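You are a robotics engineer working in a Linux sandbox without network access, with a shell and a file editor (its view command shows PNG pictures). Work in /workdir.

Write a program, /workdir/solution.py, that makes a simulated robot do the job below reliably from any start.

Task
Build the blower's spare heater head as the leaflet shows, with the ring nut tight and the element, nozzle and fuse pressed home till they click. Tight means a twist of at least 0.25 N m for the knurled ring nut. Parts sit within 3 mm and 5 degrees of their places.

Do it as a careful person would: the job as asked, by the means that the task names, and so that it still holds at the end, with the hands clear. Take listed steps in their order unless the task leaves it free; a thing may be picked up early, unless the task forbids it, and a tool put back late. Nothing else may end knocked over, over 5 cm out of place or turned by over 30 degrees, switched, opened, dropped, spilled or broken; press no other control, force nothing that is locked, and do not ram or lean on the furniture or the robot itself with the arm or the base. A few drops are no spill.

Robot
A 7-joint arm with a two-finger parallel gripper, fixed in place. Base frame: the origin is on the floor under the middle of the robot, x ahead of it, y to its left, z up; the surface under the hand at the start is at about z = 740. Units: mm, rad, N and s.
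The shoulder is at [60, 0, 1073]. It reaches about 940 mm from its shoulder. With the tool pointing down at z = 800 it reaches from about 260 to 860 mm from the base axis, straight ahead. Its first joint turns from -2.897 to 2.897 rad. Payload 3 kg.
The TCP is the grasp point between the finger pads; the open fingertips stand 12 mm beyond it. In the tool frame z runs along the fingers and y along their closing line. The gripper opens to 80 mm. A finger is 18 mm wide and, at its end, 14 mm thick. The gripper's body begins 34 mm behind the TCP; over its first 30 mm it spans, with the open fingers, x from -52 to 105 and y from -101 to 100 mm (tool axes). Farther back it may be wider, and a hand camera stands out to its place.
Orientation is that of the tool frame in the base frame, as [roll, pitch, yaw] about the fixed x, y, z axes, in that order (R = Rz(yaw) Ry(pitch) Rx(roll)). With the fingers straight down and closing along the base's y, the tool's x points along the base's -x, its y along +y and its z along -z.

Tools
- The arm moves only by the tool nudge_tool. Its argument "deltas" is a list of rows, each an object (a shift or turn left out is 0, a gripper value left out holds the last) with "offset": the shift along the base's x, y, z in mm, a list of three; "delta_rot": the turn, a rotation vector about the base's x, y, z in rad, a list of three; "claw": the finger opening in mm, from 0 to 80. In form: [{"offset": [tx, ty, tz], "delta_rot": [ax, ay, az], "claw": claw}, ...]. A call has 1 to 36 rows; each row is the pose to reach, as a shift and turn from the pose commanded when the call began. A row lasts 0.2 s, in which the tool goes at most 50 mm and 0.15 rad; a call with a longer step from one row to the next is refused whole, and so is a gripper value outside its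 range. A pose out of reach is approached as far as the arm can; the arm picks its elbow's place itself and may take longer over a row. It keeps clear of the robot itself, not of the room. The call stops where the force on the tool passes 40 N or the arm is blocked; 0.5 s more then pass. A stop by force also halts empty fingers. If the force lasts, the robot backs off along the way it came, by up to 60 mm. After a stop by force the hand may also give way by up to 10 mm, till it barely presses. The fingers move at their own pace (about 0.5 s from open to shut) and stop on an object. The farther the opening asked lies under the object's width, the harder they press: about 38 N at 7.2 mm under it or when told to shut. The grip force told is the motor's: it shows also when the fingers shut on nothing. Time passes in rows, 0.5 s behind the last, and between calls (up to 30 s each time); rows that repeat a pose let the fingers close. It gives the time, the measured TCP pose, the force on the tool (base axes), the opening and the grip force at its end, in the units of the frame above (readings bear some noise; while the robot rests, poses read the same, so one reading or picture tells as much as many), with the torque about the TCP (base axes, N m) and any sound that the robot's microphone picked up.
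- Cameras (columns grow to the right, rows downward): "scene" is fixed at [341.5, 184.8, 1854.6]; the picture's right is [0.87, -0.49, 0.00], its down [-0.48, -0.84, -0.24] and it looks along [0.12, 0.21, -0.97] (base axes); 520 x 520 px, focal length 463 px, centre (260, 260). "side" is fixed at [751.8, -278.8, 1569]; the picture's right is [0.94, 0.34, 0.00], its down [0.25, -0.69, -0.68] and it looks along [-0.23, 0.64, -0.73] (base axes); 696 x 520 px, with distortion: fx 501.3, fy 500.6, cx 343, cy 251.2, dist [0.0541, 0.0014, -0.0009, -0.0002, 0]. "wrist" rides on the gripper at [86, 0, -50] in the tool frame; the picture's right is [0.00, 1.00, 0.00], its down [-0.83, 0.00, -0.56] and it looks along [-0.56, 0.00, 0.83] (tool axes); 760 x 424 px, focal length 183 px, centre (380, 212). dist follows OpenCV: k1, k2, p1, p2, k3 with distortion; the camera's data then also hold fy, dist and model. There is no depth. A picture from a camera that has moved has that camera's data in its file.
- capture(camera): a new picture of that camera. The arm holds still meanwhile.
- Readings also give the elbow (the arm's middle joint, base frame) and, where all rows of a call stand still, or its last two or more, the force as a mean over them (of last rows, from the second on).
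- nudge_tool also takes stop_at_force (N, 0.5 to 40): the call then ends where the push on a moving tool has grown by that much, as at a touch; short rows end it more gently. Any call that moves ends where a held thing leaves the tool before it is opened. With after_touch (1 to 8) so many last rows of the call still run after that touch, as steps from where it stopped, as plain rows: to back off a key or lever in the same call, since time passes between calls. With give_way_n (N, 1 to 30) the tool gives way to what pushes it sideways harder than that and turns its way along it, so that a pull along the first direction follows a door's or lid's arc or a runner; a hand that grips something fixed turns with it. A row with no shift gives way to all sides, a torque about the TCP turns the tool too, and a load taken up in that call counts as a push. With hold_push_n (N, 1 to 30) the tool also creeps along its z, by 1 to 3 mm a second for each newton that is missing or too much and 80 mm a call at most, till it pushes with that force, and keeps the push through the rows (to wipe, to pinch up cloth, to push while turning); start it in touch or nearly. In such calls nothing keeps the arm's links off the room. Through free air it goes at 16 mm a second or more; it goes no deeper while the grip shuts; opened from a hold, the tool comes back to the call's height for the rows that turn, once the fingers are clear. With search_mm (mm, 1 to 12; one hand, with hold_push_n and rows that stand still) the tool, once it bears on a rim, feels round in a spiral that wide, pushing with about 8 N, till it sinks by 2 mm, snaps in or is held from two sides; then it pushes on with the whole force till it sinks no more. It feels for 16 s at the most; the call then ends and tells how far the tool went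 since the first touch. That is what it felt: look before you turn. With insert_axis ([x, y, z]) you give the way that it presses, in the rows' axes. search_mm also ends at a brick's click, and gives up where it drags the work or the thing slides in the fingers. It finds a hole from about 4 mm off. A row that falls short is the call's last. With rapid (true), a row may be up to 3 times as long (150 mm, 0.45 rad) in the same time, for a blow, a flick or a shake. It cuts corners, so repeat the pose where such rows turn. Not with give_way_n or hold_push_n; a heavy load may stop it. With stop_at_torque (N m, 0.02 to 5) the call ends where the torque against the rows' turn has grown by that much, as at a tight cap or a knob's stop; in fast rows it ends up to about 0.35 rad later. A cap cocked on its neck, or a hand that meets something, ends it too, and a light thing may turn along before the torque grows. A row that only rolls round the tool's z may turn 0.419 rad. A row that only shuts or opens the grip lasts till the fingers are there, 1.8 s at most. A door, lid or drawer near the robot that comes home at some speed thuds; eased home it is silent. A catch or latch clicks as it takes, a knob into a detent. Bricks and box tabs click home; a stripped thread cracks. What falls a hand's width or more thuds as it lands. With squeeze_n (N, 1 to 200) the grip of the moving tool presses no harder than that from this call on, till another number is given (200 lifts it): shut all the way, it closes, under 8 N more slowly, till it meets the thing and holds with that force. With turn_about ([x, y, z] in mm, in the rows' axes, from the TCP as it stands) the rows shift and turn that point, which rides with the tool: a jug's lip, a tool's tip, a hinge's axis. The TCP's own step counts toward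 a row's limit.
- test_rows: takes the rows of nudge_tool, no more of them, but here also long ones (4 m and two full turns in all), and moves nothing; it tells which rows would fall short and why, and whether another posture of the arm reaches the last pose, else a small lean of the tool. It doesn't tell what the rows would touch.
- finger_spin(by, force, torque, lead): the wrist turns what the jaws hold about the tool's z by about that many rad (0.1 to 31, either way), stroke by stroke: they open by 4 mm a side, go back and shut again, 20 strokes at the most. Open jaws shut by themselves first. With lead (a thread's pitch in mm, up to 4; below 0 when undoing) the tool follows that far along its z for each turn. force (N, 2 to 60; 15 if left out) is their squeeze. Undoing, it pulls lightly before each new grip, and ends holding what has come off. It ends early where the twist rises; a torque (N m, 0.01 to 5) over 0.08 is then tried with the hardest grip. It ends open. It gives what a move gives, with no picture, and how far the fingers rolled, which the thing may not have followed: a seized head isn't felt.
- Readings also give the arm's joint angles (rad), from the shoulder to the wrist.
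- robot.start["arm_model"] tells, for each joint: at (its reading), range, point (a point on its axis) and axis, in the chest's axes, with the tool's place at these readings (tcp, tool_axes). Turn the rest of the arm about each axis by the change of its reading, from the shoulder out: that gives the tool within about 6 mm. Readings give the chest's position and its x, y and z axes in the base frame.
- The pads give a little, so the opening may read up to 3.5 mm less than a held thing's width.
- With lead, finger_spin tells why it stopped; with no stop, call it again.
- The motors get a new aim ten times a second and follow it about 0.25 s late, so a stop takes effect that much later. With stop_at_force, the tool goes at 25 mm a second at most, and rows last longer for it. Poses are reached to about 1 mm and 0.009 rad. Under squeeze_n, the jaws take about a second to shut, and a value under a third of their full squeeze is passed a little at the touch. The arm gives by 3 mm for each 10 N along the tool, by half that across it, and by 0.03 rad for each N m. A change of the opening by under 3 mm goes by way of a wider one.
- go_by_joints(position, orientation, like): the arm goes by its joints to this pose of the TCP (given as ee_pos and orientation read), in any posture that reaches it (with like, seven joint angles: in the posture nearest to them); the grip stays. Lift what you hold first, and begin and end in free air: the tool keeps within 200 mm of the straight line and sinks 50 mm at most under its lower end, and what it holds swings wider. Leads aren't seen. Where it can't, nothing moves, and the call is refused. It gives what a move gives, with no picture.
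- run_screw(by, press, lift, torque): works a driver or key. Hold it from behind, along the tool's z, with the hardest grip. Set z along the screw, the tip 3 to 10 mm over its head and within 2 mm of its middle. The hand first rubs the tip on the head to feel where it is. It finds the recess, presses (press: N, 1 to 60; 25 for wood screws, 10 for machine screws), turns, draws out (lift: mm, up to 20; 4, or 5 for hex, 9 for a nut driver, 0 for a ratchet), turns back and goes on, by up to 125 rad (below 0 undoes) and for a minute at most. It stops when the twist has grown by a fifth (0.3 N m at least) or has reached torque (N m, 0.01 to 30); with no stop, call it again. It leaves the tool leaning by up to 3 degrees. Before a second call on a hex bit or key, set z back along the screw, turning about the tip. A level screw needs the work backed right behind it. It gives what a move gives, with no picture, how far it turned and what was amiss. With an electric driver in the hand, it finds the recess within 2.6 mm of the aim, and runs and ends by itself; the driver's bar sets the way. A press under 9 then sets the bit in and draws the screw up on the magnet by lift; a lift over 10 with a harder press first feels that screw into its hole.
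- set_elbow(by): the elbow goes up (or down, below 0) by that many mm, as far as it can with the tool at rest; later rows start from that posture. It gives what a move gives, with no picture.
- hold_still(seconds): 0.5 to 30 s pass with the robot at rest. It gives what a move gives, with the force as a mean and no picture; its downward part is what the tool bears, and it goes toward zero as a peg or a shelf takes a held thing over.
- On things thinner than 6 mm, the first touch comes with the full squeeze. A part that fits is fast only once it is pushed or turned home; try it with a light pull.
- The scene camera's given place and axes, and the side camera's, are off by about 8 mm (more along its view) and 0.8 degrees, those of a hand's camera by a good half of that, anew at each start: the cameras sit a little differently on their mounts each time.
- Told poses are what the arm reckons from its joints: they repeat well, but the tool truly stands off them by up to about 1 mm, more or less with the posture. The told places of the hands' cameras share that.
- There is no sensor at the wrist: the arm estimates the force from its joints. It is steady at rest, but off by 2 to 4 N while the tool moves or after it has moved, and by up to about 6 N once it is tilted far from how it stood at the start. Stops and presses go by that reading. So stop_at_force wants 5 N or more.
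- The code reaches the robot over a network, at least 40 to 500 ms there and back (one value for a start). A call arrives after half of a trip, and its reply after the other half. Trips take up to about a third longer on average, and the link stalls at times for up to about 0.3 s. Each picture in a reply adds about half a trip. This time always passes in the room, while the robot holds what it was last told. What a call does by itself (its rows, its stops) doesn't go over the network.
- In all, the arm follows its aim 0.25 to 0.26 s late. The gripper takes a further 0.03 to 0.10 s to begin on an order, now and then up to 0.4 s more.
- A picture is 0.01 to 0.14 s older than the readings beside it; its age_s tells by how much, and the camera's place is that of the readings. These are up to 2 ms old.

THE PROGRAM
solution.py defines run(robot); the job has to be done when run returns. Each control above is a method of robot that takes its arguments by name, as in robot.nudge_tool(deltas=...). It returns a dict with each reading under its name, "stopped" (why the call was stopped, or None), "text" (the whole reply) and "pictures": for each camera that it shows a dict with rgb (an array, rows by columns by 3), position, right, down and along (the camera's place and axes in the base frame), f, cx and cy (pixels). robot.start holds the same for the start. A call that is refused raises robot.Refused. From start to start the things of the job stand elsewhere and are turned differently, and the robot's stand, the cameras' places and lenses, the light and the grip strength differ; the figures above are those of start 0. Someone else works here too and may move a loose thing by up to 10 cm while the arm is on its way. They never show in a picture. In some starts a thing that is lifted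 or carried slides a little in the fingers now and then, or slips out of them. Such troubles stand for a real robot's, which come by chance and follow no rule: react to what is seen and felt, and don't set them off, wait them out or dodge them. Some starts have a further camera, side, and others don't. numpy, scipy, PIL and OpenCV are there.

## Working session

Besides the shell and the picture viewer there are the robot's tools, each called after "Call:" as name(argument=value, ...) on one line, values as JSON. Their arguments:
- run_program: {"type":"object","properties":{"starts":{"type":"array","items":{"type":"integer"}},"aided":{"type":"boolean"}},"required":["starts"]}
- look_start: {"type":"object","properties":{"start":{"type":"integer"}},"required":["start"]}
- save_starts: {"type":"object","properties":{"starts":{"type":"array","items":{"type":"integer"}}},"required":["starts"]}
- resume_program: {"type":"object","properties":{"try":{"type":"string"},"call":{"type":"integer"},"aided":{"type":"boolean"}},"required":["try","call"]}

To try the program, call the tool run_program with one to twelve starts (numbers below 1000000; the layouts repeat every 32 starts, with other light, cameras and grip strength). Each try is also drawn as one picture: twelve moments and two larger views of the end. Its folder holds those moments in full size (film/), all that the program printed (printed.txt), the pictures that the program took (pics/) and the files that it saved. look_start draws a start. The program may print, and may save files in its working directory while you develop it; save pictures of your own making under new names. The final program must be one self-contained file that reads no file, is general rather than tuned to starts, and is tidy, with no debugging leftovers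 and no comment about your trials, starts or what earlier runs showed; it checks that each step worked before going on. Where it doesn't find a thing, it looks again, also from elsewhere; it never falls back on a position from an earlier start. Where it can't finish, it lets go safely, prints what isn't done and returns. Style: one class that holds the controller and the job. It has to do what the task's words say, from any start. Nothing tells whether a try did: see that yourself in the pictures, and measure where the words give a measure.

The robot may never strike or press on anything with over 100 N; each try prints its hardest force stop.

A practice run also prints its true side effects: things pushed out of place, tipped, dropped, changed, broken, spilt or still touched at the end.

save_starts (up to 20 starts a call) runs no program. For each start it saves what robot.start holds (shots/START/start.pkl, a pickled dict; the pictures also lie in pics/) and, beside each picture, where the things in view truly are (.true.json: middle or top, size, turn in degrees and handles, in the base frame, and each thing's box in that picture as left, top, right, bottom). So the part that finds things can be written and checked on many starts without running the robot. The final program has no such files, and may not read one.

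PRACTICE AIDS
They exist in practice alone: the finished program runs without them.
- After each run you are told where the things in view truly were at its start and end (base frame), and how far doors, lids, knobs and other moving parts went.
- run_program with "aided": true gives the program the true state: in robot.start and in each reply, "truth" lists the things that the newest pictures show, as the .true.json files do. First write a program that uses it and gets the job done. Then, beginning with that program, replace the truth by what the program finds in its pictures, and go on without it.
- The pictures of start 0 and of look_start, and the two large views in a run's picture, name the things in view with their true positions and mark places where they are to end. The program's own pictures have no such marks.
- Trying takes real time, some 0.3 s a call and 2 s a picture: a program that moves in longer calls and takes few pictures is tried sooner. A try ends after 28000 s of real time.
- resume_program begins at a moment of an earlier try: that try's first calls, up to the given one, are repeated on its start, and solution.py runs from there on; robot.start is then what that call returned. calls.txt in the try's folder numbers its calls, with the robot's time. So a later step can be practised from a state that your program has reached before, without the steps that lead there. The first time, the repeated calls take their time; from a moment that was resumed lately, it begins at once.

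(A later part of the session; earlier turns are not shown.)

```bash
cd /workdir && ls src dev runs && wc -l src/*.py && cat src/a_geom.py src/b1_model.py src/b2_arm.py
```

```text
dev:
adv.py
all.py
base.py
base2.py
cache_0.pkl
cache_1.pkl
cache_10.pkl
cache_11.pkl
cache_12.pkl
cache_13.pkl
cache_14.pkl
cache_15.pkl
cache_16.pkl
cache_17.pkl
cache_18.pkl
cache_19.pkl
cache_2.pkl
cache_20.pkl
cache_21.pkl
cache_3.pkl
cache_4.pkl
cache_5.pkl
cache_6.pkl
cache_7.pkl
cache_8.pkl
cache_9.pkl
cal.py
drops.py
e1.py
e10.py
e11.py
e12.py
e2.py
e3.py
e4.py
e5.py
e6.py
e7.py
e8.py
e9.py
fake.py
grips.pkl
hooks.py
lib.py
m1.py
m2.py
m3.py
mkcases.py
mkgrips.py
mounts.pkl
resume.py
rnd.py
s1.py
s2.py
s3.py
t1.py
t10.py
t11.py
t12.py
t13.py
t14.py
t15.py
t16.py
t17.py
t18.py
t19.py
t2.py
t20.py
t21.py
t22.py
t23.py
t24.py
t25.py
t26.py
t27.py
t28.py
t29.py
t3.py
t30.py
t31.py
t32.py
t33.py
t34.py
t35.py
t36.py
t37.py
t38.py
t39.py
t4.py
t40.py
t41.py
t42.py
t43.py
t5.py
t50.py
t51.py
t52.py
t53.py
t6.py
t7.py
t8.py
t9.py
tables.pkl
trace.py
w1.py
w2.py
world_0.pkl
world_1.pkl
world_10.pkl
world_11.pkl
world_12.pkl
world_13.pkl
world_14.pkl
world_15.pkl
world_16.pkl
world_17.pkl
world_18.pkl
world_19.pkl
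world_2.pkl
world_20.pkl
world_21.pkl
world_3.pkl
world_4.pkl
world_5.pkl
world_6.pkl
world_7.pkl
world_8.pkl
world_9.pkl
x007.npy

runs:
003_start2
004_start1
005_start11
006_start8
007_start8
008_start1
009_start1
010_start1
011_start1
012_start1
013_start1
014_start1
015_start1
016_start1
017_start1
018_start0
018_start1
018_start10
018_start11
018_start2
018_start3
018_start4
018_start5
018_start6
018_start7
018_start8
018_start9
019_start12
019_start13
019_start14
019_start15
019_start16
019_start17
019_start18
019_start19
019_start20
019_start21
020_start6
031_start34
031_start36
031_start38
031_start40
031_start43
031_start44
031_start45
031_start55
031_start58
031_start62
032_start33
032_start36
032_start43
032_start45
032_start46
032_start47
032_start48
032_start50
032_start52
032_start53
032_start55
032_start62
033_start64
033_start65
033_start66
033_start67
033_start68
033_start69
033_start70
033_start71
033_start72
033_start73
033_start74
033_start75
034_start85
035_start108
035_start109
035_start110
035_start111
035_start112
035_start113
035_start114
035_start115
035_start116
035_start118
037_start119
037_start120
037_start121
037_start122
037_start123
037_start124
037_start125
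037_start126
037_start127
037_start145
038_start111

src:
a_geom.py
b1_model.py
b2_arm.py
c_table.py
d_find.py
f_control.py
g_look.py
h_job.py
i_work.py
z_run.py
   124 src/a_geom.py
   299 src/b1_model.py
   139 src/b2_arm.py
   134 src/c_table.py
   176 src/d_find.py
   315 src/f_control.py
   185 src/g_look.py
   247 src/h_job.py
   434 src/i_work.py
     4 src/z_run.py
  2057 total
"""Builds the blower's spare heater head: element, sleeve, disc, guard, ring nut, nozzle, fuse.

Lengths are in mm and angles in rad, in the robot's base frame unless said otherwise.
"""
import contextlib
import copy
import functools
import itertools
from types import SimpleNamespace as Record

import cv2
import numpy as np
from scipy import ndimage
from scipy.optimize import least_squares
from scipy.spatial.transform import Rotation

UP = np.array([0.0, 0.0, 1.0])
TOOL_DOWN = np.diag([-1.0, 1.0, -1.0])
TABLE_Z = 740.0
TABLE_HALF = np.array([400.0, 600.0])
TURNS = np.arange(24) * np.pi / 12
FIRM = 0.4                                  # the twist in N m that the nut has to take, with a margin over 0.25
SEEN = 0.33                                 # the least support of an outline that is really there


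# ---------------------------------------------------------------- geometry

def unit(v):
    return v / np.maximum(np.linalg.norm(v, axis=-1, keepdims=True), 1e-9)


def rot(vector):
    return Rotation.from_rotvec(vector).as_matrix()


def rot_vector(R):
    return Rotation.from_matrix(R).as_rotvec()


def rot_z(angle):
    return rot(np.multiply.outer(angle, UP))


def wrap(angle, period=2 * np.pi):
    return (angle + period / 2) % period - period / 2


def heading(angle):
    return np.stack([np.cos(angle), np.sin(angle), np.zeros_like(angle)], -1)


def at_height(point, z):
    return np.array([point[0], point[1], z], float)


def swing(a, b):
    """The shortest turn that takes direction a to direction b, as a rotation vector."""
    axis = np.cross(a, b)
    return unit(axis) * np.arctan2(np.linalg.norm(axis), np.dot(a, b))


def tool_axes(side, lean=0.0):
    """Hand leaning toward the compass angle `side`, camera on top (below if lean < 0)."""
    return rot_z(side) @ rot([0.0, lean, 0.0]) @ TOOL_DOWN


def grid(*axes):
    return np.stack(np.meshgrid(*axes, indexing="ij"), -1).reshape(-1, len(axes))


# ---------------------------------------------------------------- pictures

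def make_view(picture):
    """A pinhole view with log colours; o and A are the camera's place and axes."""
    K = np.array([[picture["f"], 0, picture["cx"] - 0.5],
                  [0, picture.get("fy", picture["f"]), picture["cy"] - 0.5], [0, 0, 1.0]])
    rgb = np.ascontiguousarray(picture["rgb"]).astype(np.float32)
    if picture.get("dist") is not None:
        rgb = cv2.undistort(rgb, K, np.array(picture["dist"], float))
    A = Rotation.from_matrix(np.stack([picture[k] for k in ("right", "down", "along")], 1))
    return Record(log=np.log(rgb + 8), soft=cv2.GaussianBlur(rgb, (0, 0), 0.6), K=K, A=A.as_matrix(),
                  o=np.array(picture["position"], float), free=(rgb.max(2) > 0).astype(np.float32))


def project(view, points):
    h = (points - view.o) @ (view.A @ view.K.T)
    return h[..., :2] / np.maximum(h[..., 2:], 1e-3)


def rays(view, pixels):
    pixels = np.asarray(pixels, float)
    return np.concatenate([pixels, np.ones_like(pixels[..., :1])], -1) @ np.linalg.inv(view.K).T @ view.A.T


def onto_level(view, pixels, z):
    d = rays(view, pixels)
    return view.o + d * (z - view.o[2]) / d[..., 2:]


def sample(image, pixels):
    """Bilinear samples of an image at an array of pixel places (0 outside)."""
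    flat = np.clip(pixels.reshape(-1, 2), -9, 9999).astype(np.float32)
    padded = np.pad(flat, ((0, -len(flat) % 512 + 512), (0, 0))).reshape(-1, 512, 2)
    values = cv2.remap(image, padded, None, cv2.INTER_LINEAR)
    return values.reshape((-1,) + image.shape[2:])[:len(flat)].reshape(pixels.shape[:-1] + image.shape[2:])


def tones(log):
    """Brightness, redness and blueness of log colours."""
    r, g, b = np.moveaxis(log, -1, 0)
    return np.stack([(r + g + b) / 3, r - g, b - g], -1)


def likeness(a, b, region):
    """The correlation of the fine detail that two views show in a region."""
    details = [cv2.GaussianBlur(grey, (0, 0), 1) - cv2.GaussianBlur(grey, (0, 0), 3)
               for grey in (a.log.mean(2), b.log.mean(2))]
    return np.corrcoef([detail[region] for detail in details])[0, 1] if region.sum() > 100 else 0.0


def plan_points(centre, yaw, half, cell, z=TABLE_Z):
    """A level grid of points round `centre`; the first index runs along the heading `yaw`."""
    a, b = (np.arange(-(h // cell), h // cell + 1) * cell for h in np.broadcast_to(half, 2))
    return at_height(centre, z) + a[:, None, None] * heading(yaw) + b[None, :, None] * heading(yaw + np.pi / 2)


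# ---------------------------------------------------------------- poses and solids

def pose(p, R=np.eye(3)):
    return Record(p=np.asarray(p, float), R=np.asarray(R, float))


def compose(a, b):
    return pose(a.p + a.R @ b.p, a.R @ b.R)


def inverse(a):
    return pose(-a.R.T @ a.p, a.R.T)


def between(a, b, t):
    return pose(a.p + t * (b.p - a.p), rot(t * rot_vector(b.R @ a.R.T)) @ a.R)


def lifted(frame, by):
    return pose(frame.p + by * UP, frame.R)


def turned(frame, angle):
    return pose(frame.p, frame.R @ rot_z(angle))


def gap(a, b):
    """How far two poses are apart, a radian counting as 100 mm."""
    return np.linalg.norm(a.p - b.p) + 100 * np.linalg.norm(rot_vector(a.R @ b.R.T))


def yaw_of(frame):
    return np.arctan2(frame.R[1, 0], frame.R[0, 0])


def tilt_of(frame):
    return np.arccos(np.clip(frame.R[2, 2], -1, 1))


def roll_of(frame):
    """The turn about its own axis that brings a tilted part's x axis uppermost."""
    return np.arctan2(frame.R[2, 1], frame.R[2, 0]) if tilt_of(frame) > 0.09 else 0.0


def lean_of(grip):
    """How the hand leans against the axis of a part that has this pose in the tool frame."""
    return np.arctan2(grip.R[0, 2], -grip.R[2, 2])


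def block(centre, half, turn=(0, 0, 0), round=False):
    """A box, or a cylinder along its own z."""
    return Record(p=np.array(centre, float), R=rot(turn), half=np.array(half, float), round=round)


def column(foot, radius, z0, z1):
    return block(at_height(foot, (z0 + z1) / 2), [radius, radius, (z1 - z0) / 2], round=True)


def placed(frame, solids):
    return [Record(p=frame.p + frame.R @ s.p, R=frame.R @ s.R, half=s.half, round=s.round) for s in solids]


def distance(solid, points):
    d = np.abs((points - solid.p) @ solid.R)
    if solid.round:
        d = np.stack([np.hypot(d[..., 0], d[..., 1]), d[..., 2]], -1) - solid.half[1:]
    else:
        d = d - solid.half
    return np.sqrt((np.maximum(d, 0) ** 2).sum(-1)) + np.minimum(d.max(-1), 0)


def clearance(solids, points, radii=0.0, cap=40.0):
    """For each set of points (first index) the least distance to the solids, up to `cap`."""
    least = np.full(len(points), cap)
    middle = (points.max(1) + points.min(1)) / 2
    reach = (np.linalg.norm(points - middle[:, None], axis=2) + radii).max(1)
    for solid in solids:
        near = np.flatnonzero(distance(solid, middle) - reach < least)
        if len(near):
            least[near] = np.minimum(least[near], (distance(solid, points[near]) - radii).min(1))
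    return least


def hidden(solids, eye, points, margin):
    """Which points the solids, grown by `margin`, hide from the eye."""
    behind = np.zeros(len(points), bool)
    if not (len(points) and solids):
        return behind
    sight, centres = points.mean(0) - eye, np.array([solid.p for solid in solids]) - eye
    aside = np.linalg.norm(centres - np.outer(np.clip(centres @ sight / (sight @ sight), 0, 1), sight), axis=1)
    reach = np.linalg.norm(points - eye - sight, axis=1).max() + np.linalg.norm([s.half for s in solids], axis=1)
    for solid in itertools.compress(solids, aside < reach + 2 * abs(margin)):
        a, d, half = (eye - solid.p) @ solid.R, (points - eye) @ solid.R + 1e-9, solid.half + margin
        enter, leave = np.sort([(-half - a) / d, (half - a) / d], axis=0)
        enter, leave = np.maximum(enter.max(1), 0), np.minimum(leave.min(1), 1)
        if solid.round:
            square, along = (d[:, :2] ** 2).sum(1), d[:, :2] @ a[:2]
            root = np.sqrt(np.maximum(along ** 2 - square * (a[:2] @ a[:2] - half[0] ** 2), 0))
            enter, leave = np.maximum(enter, (-along - root) / square), np.minimum(leave, (root - along) / square)
        behind |= enter < leave
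    return behind


# ---------------------------------------------------------------- the things and their shapes

def ring(radius, z, count=8, centre=(0, 0)):
    return at_height(centre, z) + radius * heading((np.arange(count) + 0.5) * 2 * np.pi / count)


def rod(z0, z1, count=6):
    return np.linspace(z0, z1, count)[:, None] * UP


def circle(radius, z, centre=(0, 0)):
    """An edge as rows of a point and its tangent."""
    points = ring(radius, z, int(np.clip(2.2 * radius, 24 if radius > 6 else 10, 44)), centre)
    return np.hstack([points, unit(np.cross(UP, points - at_height(centre, z)))])


def segment(a, b, count):
    return np.hstack([np.linspace(a, b, count), np.tile(unit(b - a), (count, 1))])


def rectangle(half, z, count, centre=(0, 0)):
    corners = at_height(centre, z) + np.array([(-1, -1, 0), (1, -1, 0), (1, 1, 0), (-1, 1, 0)]) * [*half, 0]
    return np.vstack([segment(a + 0.07 * (b - a), b + 0.07 * (a - b), count)
                      for a, b in zip(corners, np.roll(corners, -1, 0))])


def shape(solids, edges, probes, **more):
    """A thing: its solids, its crisp edges, and (colour, weight, points) that tell it from the rest."""
    return Record(**{**dict(solids=solids, inner=solids, edges=np.vstack(edges), probes=probes, walls=[],
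                            core=np.array([solids[0].p]), postures=[], bore=None), **more})


def round_part(profile, rims, probes, lying, coat=None, bore=None):
    """A part given by its outer (radius, height) profile from the foot up and its visible rims.

    `probes` and `lying` tell it from the rest when it stands or lies; `coat` is its colour and the vote that this gets.
    A ring that can be seen through also has the radii of its bore at the foot and at the top.
    """
    profile = np.array(profile, float)
    radius, length = profile.max(0)
    walls = [(a, b) for a, b in zip(profile, profile[1:]) if b[1] > a[1]]
    outer, inner = [], []
    for a, b in walls:
        steps = np.linspace(a, b, 2 + int(abs(a[0] - b[0]) // 4))
        for (r0, z0), (r1, z1) in zip(steps, steps[1:]):
            outer.append(column((0, 0), max(r0, r1), z0, z1))
            inner.append(column((0, 0), min(r0, r1), z0, z1))
    postures = [(np.eye(3), 0.0, probes)] + [(rot_z(yaw) @ rot([0, np.pi / 2, 0]), radius, lying) for yaw in TURNS]
    skin = [ring(r, z, 12) for a, b in walls for r, z in np.linspace(a, b, 2 + int((b[1] - a[1]) // 15))]
    pieces = [np.vstack(skin)]
    if bore:
        hoops = np.stack([ring(r, z, 16) for r in (min(bore), radius) for z in (0, length)], 1)
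        pieces = np.hstack([hoops, np.roll(hoops, 1, 0)])
    return shape(outer, [circle(*rim) for rim in rims], probes, inner=inner, walls=walls, postures=postures,
                 pieces=pieces, coat=coat, bore=bore,
                 waist=max(walls, key=lambda wall: min(wall[0][0], wall[1][0]) * (wall[1][1] - wall[0][1])),
                 radius=radius, length=length, core=rod(0.3 * length, 0.8 * length, 3), skin=np.vstack(skin))


def turning(thing):
    thing.postures = [(rot_z(yaw), 0.0, thing.probes) for yaw in np.arange(72) * np.pi / 36]
    return thing


def flanks(offset, z0, z1):
    return np.vstack([rod(z0, z1, 4) + [0, side * offset, 0] for side in (-1, 1)])


def board(fixtures, edges):
    tops = np.array([solid.p + solid.half * [0.6, 0, 1] * [side, 1, 1] for solid in fixtures for side in (-1, 1)])
    return turning(shape([block([0, 0, 4.5], [100, 90, 4.5])] + fixtures, [rectangle((100, 90), 9, 14)] + edges,
                         [("green", 0.8, rectangle((90, 80), 9, 5)[:, :3]), ("tan", 0.3, tops),
                          ("green", -0.8, rectangle((110, 100), 9, 5)[:, :3])]))


def leaflet():
    """The leaning sheet and the space behind it, from the middle of its lower edge; x points back."""
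    slope = rot([0, 0.48 - np.pi / 2, 0])
    margin = grid((8, 24, 70, 130), (-200, -30, 30, 200), [0.0]) @ slope.T
    beside = np.vstack([grid([-14], np.linspace(-195, 195, 10), [0.0]), grid((5, 20, 35), (-224, 224), [0.0])])
    return turning(shape([block(slope @ [148, 0, -30], [149, 211, 30], [0, 0.48 - np.pi / 2, 0]),
                          block([140, 0, 100], [52, 211, 100])],
                         [np.kron(np.eye(2), slope).dot(rectangle((148, 210), 0, 20, (148, 0)).T).T],
                         [("pale", 1.0, margin), ("pale", -1.0, beside)]))


def housing():
    bolts = grid((-61, 61), (-51, 51), [15.0])
    plate = np.array([(45, 30, 12), (20, 50, 12), (-60, 25, 12), (-62, -25, 12), (65, -33, 12), (68, 15, 12)])
    thing = turning(shape(
        [block([0, 0, 6], [75, 65, 6]), column(TOWER, 31, 12, 55), column(TOWER, 24.4, 55, 76),
         column(HOLDER, 12.7, 12, 45.5), block([25, -10, 26], [12, 5, 14]),
         block([-15, 30, 34], [16, 16, 29], [np.pi / 2, 0, 0], round=True)],
        [rectangle((75, 65), 12, 12), rectangle((33.5, 6.5), 12, 5, (0, -55)), circle(24.45, 76, TOWER),
         circle(17, 74.6, TOWER), circle(12.8, 45.5, HOLDER), circle(8.1, 44, HOLDER)]
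        + [circle(4.3, 15.5, bolt) for bolt in bolts],
        [("light", 0.5, ring(21.5, 76, 10, TOWER)), ("light", -0.6, plate), ("light", 0.3, bolts),
         ("tan", 0.4, grid((-28, -10, 10, 28), [-55], [12.0]))]))
    thing.skin = np.vstack([rectangle((76, 66), z, 8)[:, :3] for z in (4, 12)])
    thing.inner = [s for s in thing.solids[:2] + thing.solids[4:]] + [column(TOWER, 24.4, 55, 74), column(HOLDER, 12.7, 12, 43.5)]
    return thing


TOWER = np.array([-15.0, -10.0, 0.0])       # places on the housing, from the middle of its foot
HOLDER = np.array([46.0, -10.0, 0.0])
SHAPES = {
    "leaflet": leaflet(),
    "element board": board([block([50, 45, 17], [25, 25, 8]), column((50, 45), 17, 25, 35),
                            column((-50, 45), 13, 9, 29)], [circle(13, 29, (-50, 45))]),
    "guard board": board([block([-50, -45, 17], [19, 19, 8]), column((-50, 45), 16.5, 9, 31)],
                         [circle(16.5, 31, (-50, 45)), rectangle((19, 19), 25, 4, (-50, -45))]),
    "housing": housing(),
    "sleeve": round_part(
        [(16.6, 0), (16.6, 91)], [(16.6, 0), (16.6, 91), (13.4, 91), (13.4, 0)],
        [("amber", 0.7, rod(10, 60)), ("amber", 0.6, ring(15, 90)), ("amber", -0.5, ring(27, 91))],
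        [("amber", 1.0, rod(5, 86)), ("amber", -1.0, flanks(25, 10, 80))], coat=("amber", 0.5)),
    "nozzle": round_part(
        [(22.4, 0), (22.9, 19), (10.6, 40), (10.4, 52)], [(22.4, 0), (10.4, 52), (8.7, 52)],
        [("copper", 0.7, ring(17, 26)), ("copper", 0.4, ring(9, 50)), ("copper", -0.7, ring(33, 12))],
        [("copper", 0.5, rod(5, 47)), ("copper", 0.5, flanks(16, 4, 18)), ("copper", -1.0, flanks(22, 42, 54))],
        coat=("copper", 0.5)),
    "fuse": round_part(
        [(7, 0), (8, 1.2), (8, 38.8), (7, 40)], [(8, 1.2), (8, 9.7), (8, 38.8)],
        [("blue", 1.0, rod(20, 40)), ("blue", -0.6, ring(16, 40))],
        [("blue", 1.0, rod(14, 37)), ("tan", 0.3, rod(2, 6, 2)), ("blue", -1.0, flanks(15, 10, 40))],
        coat=("blue", 0.4)),
    "guard": round_part(
        [(24.5, 0), (24.5, 4), (21.8, 4), (21.8, 105.3), (19.4, 105.3), (19.4, 121)],
        [(24.5, 0), (24.5, 4), (21.7, 105.3), (19.3, 120.8), (17.2, 120.9)],
        [("light", 1.0, ring(19, 121, 12)), ("light", -1.0, ring(10, 121))],
        [("light", 1.2, np.vstack([rod(5, 116), flanks(10, 10, 110)])), ("light", -1.2, flanks(29, 10, 110))]),
    "element": round_part(
        [(8, 0), (8, 9.7), (12.55, 9.7), (12.55, 98), (10.6, 101.6), (2.9, 101.6), (2.9, 115), (1.5, 118)],
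        [(12.55, 9.7), (10.6, 101.6), (2.9, 101.6), (1.5, 117.7)],
        [("pale", 0.7, ring(7, 102, 6)), ("pale", 0.4, rod(50, 95)), ("pale", -1.0, ring(22, 102))],
        [("pale", 0.8, rod(14, 98)), ("pale", -1.2, flanks(21, 15, 95))], coat=("pale", 0.35)),
    "disc": round_part(
        [(16, 0), (16, 11)], [(15.9, 0.2), (16, 11), (3.3, 10.9)],
        [("pale", 1.3, np.vstack([ring(14, 11), ring(5, 11, 4)])), ("pale", -1.3, ring(24, 10))],
        [("pale", 1.0, ring(12, 5.5)), ("pale", -0.6, flanks(23, 2, 9)), ("pale", -0.6, rod(-14, 25, 2))],
        coat=("pale", 0.42)),
    "nut": round_part(
        [(28.5, 0), (28.5, 20.6)], [(28.4, 0), (28.2, 20.3), (22.3, 20.3), (24.6, 0)],
        [("light", -2.0, ring(26, 18, 12)), ("light", 1.4, ring(39, 12, 12)), ("light", 0.6, ring(6, 6, 4))],
        [("light", -1.0, ring(26, 10, 12)), ("light", 0.5, flanks(37, 2, 18)), ("light", 0.5, rod(-20, 40, 2))],
        coat=("light", -0.75), bore=(24.6, 22.3)),
}
NUT_REST = 70.0                             # the height at which the nut lies on the thread's start
ELEMENT_STAND = pose([50, 45, 11])          # where the element stands on its board
PINS = grid((-7, 7), [0], np.linspace(1.5, 8, 5))


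def fitting(on, place, mouth, firm, width, grips, click=0.0, release=None):
    """How a part goes on.

    It goes onto the thing `on`, which it meets at the height `mouth`, and its foot ends at `place` on the housing.
    Down to the height `firm` it is fed in with a firm grip. From there it is pressed home with up to `click` newtons,
    or it is held slackly down to `release`, so that the stiff arm can't lever the element out of its socket.
    The grips are given as (lean in degrees, height of the TCP, its distance from the axis).
    """
    return Record(on=on, seat=pose(place), mouth=mouth, firm=firm, width=width, click=click, release=release or place[2],
                  hands=[pose([out * np.sign(lean), 0, height], tool_axes(0.0, np.radians(lean)))
                         for lean, height, out in grips])


def upended(name, frame):
    return compose(frame, pose(SHAPES[name].length * UP, rot([np.pi, 0, 0])))


def long_grips(height):
    return [(lean, height, 0) for lean in (0, 20, -20, 35, -35)] + [
        (lean, height - 4, out) for lean in (-50, 50, -65, 70, -80, 90) for out in (0, 4)]


FITTINGS = {                                # in the leaflet's order
    "element": fitting("housing", TOWER + 54 * UP, 76, 57.5, 25.6, long_grips(90)[:1] + long_grips(93)[1:], click=14.0),
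    "sleeve": fitting("element", TOWER + 64 * UP, 172, 167, 33, long_grips(68), release=115),
    "disc": fitting("element", TOWER + 156 * UP, 172, 169.5, 32,
                    [(0, 13.5, 0), (20, 16, -3), (-20, 16, -3), (35, 16.5, -1), (-35, 16.5, -1), (42, 16.5, 1),
                     (50, 16.5, 3)], release=169.5),
    "guard": fitting("sleeve", TOWER + 76 * UP, 172, 145, 44, long_grips(94)[:1] + long_grips(97)[1:], release=80),
    "nut": fitting("guard", TOWER + 64 * UP, 197, 0, 57, [(50, 18, 3), (50, 22, 3), (42, 18, 3), (42, 22, 2)]),
    "nozzle": fitting("guard", TOWER + 181 * UP, 197, 192.5, 46,
                      [(0, 21, 0), (20, 22, 0), (-20, 22, 0), (35, 20, 0), (-35, 20, 0), (70, 15, 0), (90, 14, 0)],
                      click=22.0),
    "fuse": fitting("housing", HOLDER + 31 * UP, 46, 35, 16,
                    [(50, 36, 0), (60, 36, 0), (-35, 36, 0), (-45, 36, 0), (40, 36, 0), (-25, 36, 0),
                     (-45, 35, 8.5), (-55, 35, 8.5), (70, 35, 8), (74, 42, 3)], click=12.0),
}
NUT_HOLDS = [pose([out, 0, height], tool_axes(0.0, np.radians(lean)))       # the hand on the seated nut
             for lean, height, out in ((76, 19, 5), (73, 24, 7), (80, 14, 5))]
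RESTS = ((0.0, 0.0), (np.pi / 2, 4.0), (-np.pi / 2, 4.0), (np.pi, 8.0))      # how a part is tipped at rest, and the cost
PECKS = np.vstack([np.zeros((2, 3)), ring(0.7, 0, 4), ring(1.3, 0, 7), ring(2.0, 0, 9)])        # shifts, then a turn
PIN_PECKS = np.vstack([PECKS[1:6], np.outer([1, -1, 2, -2], 0.12 * UP), PECKS[6:13], np.outer([3, -3, 4, -4], 0.12 * UP)])


# ---------------------------------------------------------------- the hand and the arm

def hand_solids(opening):
    """The gripper with its fingers, cable box and camera, in the tool frame."""
    solids = [block([0, 0, -47], [20.5, 101, 13]), block([0, 0, -84], [28, 101, 24]),
              block([-39.1, 0, -59], [11.1, 20, 21]),
              block([92.3, 0, -60.5], [9.5, 13, 11.5], [0, -0.597, 0]),
              block([55, 0, -77.5], [26, 7, 7], [0, -0.443, 0])]
    for s in (-1, 1):
        solids += [block([0, s * (opening / 2 + 7), 1], [9, 7, 11]),
                   block([0, s * (opening / 2 + 15), -22], [10.5, 12, 12])]
    return solids


def hand_points(opening):
    points = []
    for solid in hand_solids(opening):
        cells = grid(*(np.linspace(-1, 1, 2 + int(h // 7)) for h in solid.half))
        points.append(cells[np.abs(cells).max(1) == 1] * solid.half @ solid.R.T + solid.p)
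    return np.vstack(points)


def make_arm(start):
    """Joint axes and enclosing spheres (link, centre, radius) at the starting posture."""
    model = start["arm_model"]
    chest = np.array(start["chest position"], float)
    point, axis = np.array(model["point"]) + chest, unit(np.array(model["axis"], float))
    tcp = np.array(model["tcp"]) + chest
    R = Rotation.from_matrix(np.array(model["tool_axes"]).T).as_matrix()
    wrist, forearm, pitch = point[5], axis[4], axis[5]
    spheres = [(3, point[3], 85), (5, wrist, 56)]
    spheres += [(4, wrist - back * forearm + side * pitch, radius) for back, side, radius in
                ((320, 0, 66), (255, 0, 62), (200, 30, 62), (135, 65, 50), (70, 80, 52), (0, 45, 58), (0, 85, 60))]
    spheres += [(6, tcp - back * R[:, 2], 52) for back in (140, 175, 210, 250)]
    links, centres, radii = map(np.array, zip(*spheres))
    return Record(at=np.array(model["at"]), range=np.array(model["range"]), point=point, axis=axis, tcp=tcp, R=R,
                  links=links, centres=centres, radii=radii.astype(float), shoulder=point[0],
                  cross=np.cross(np.eye(3), axis[:, None, :]))


def link_motions(arm, q):
    """How each link has turned and shifted from the starting posture, for many postures."""
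    R, t, turns, shifts = np.eye(3), np.zeros(3), [], []
    for k, angle in enumerate((q - arm.at).T[..., None, None]):
        step = np.eye(3) + np.sin(angle) * arm.cross[k] + (1 - np.cos(angle)) * (arm.cross[k] @ arm.cross[k])
        t = t + (R @ (arm.point[k] - step @ arm.point[k])[..., None])[..., 0]
        R = R @ step
        turns.append(R)
        shifts.append(t)
    return np.stack(turns, 1), np.stack(shifts, 1)


def tool_poses(arm, q):
    R, t = link_motions(arm, q)
    return R[:, 6] @ arm.tcp + t[:, 6], R[:, 6] @ arm.R


def arm_spheres(arm, q):
    R, t = link_motions(arm, q)
    return np.einsum("nsij,sj->nsi", R[:, arm.links], arm.centres) + t[:, arm.links]


def solve_arm(arm, q, p, R, rounds=5):
    """Postures near q that reach the tool poses with the elbow up, and by how much they miss."""
    low, high = arm.range.T
    weight = np.array([1, 1, 0.25, 1, 1, 1, 1])
    for k in range(rounds + 1):
        turns, shifts = link_motions(arm, q)
        tcp = turns[:, 6] @ arm.tcp + shifts[:, 6]
        error = np.hstack([(p - tcp) / 400, rot_vector(R @ (turns[:, 6] @ arm.R).swapaxes(1, 2))])
        if k == rounds:
            return q, 400 * np.linalg.norm(error, axis=1)
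        axes = np.einsum("nkij,kj->nki", turns, arm.axis)
        points = np.einsum("nkij,kj->nki", turns, arm.point) + shifts
        J = np.concatenate([np.cross(axes, tcp[:, None] - points) / 400, axes], 2).swapaxes(1, 2)
        settle = np.zeros_like(q)
        settle[:, 2] = -0.125 * np.sin(2 * q[:, 2]) * (k < rounds - 2)
        wanted = error - (J @ settle[..., None])[..., 0]
        JW = J * weight
        step = settle + (JW.swapaxes(1, 2) @ np.linalg.solve(
            JW @ J.swapaxes(1, 2) + 1e-3 * np.eye(6), wanted[..., None]))[..., 0]
        q = np.clip(q + step / np.maximum(np.abs(step).max(1, keepdims=True) / 0.5, 1), low, high)


def joint_room(arm, q):
    """The least distance of any joint from its limits; a nearly straight elbow counts as a limit."""
    low, high = arm.range.T.copy()
    low[3] = 0.55
    return np.minimum(q - low, high - q).min(-1)


def settle_arm(arm, q, p, R, rounds):
    q, miss = solve_arm(arm, q, p, R, rounds)
    return q, np.where((miss < 1) & (np.abs(q[:, 2]) < 0.3), joint_room(arm, q), -1)


def to_polar(arm, p, R):
    """Tool poses as bearing, radius, height, lean (a level rotation vector) and twist."""
    d = p - arm.shoulder
    bearing = np.arctan2(d[..., 1], d[..., 0])
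    axis = np.cross(-UP, R[..., 2])
    lean = unit(axis) * np.arctan2(np.linalg.norm(axis, axis=-1), -R[..., 2, 2])[..., None]
    upright = rot(-lean) @ R @ TOOL_DOWN
    middle = -arm.range[6].mean()
    twist = wrap(np.arctan2(upright[..., 1, 0], upright[..., 0, 0]) - bearing - middle) + middle
    lean = (rot_z(-bearing) @ lean[..., None])[..., 0]
    return np.stack([bearing, np.hypot(d[..., 0], d[..., 1]), p[..., 2], lean[..., 0], lean[..., 1], twist], -1)


def from_polar(arm, c):
    flat = c.reshape(-1, 6)
    p = at_height(arm.shoulder, 0) + flat[:, 1:2] * heading(flat[:, 0]) + flat[:, 2:3] * UP
    R = rot_z(flat[:, 0]) @ rot(flat[:, 3:] * [1, 1, 0]) @ rot_z(flat[:, 5]) @ TOOL_DOWN
    return p.reshape(c.shape[:-1] + (3,)), R.reshape(c.shape[:-1] + (3, 3))


def postures(arm, p, R):
    """Postures for tool poses and their room to the joint limits (-1 where the pose is out of reach).

    They are those that the arm comes to from an easy upright one, unless a flipped wrist does much better.
    """
    goal = to_polar(arm, p, R)
    easy = goal * [1, 0, 0, 0, 0, 1] + [0, 480, 1000, 0, 0, 0]
    q = np.tile([0.0, 0.0, 0.0, 2.2, 0.0, 0.94, 0.0], (len(p), 1))
    q[:, 0], q[:, 6] = goal[:, 0], -goal[:, 5]
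    for t in (0, 0.25, 0.5, 0.75):
        q, _ = solve_arm(arm, q, *from_polar(arm, easy + t * (goal - easy)), rounds=2)
    q, slack = settle_arm(arm, q, p, R, 8)
    for side in (-1, 1):
        poor = np.flatnonzero((slack < 0.2) & (R[:, 2, 2] > -0.85))
        if len(poor):
            seed = np.tile([0.0, 0.7, 0.0, 1.8, 2.1 * side, 0.9, 0.4 * side], (len(poor), 1))
            seed[:, 0] = goal[poor, 0]
            other, room = settle_arm(arm, seed, p[poor], R[poor], 14)
            better = room > slack[poor] + 0.1
            q[poor[better]], slack[poor[better]] = other[better], room[better]
    return q, slack
```

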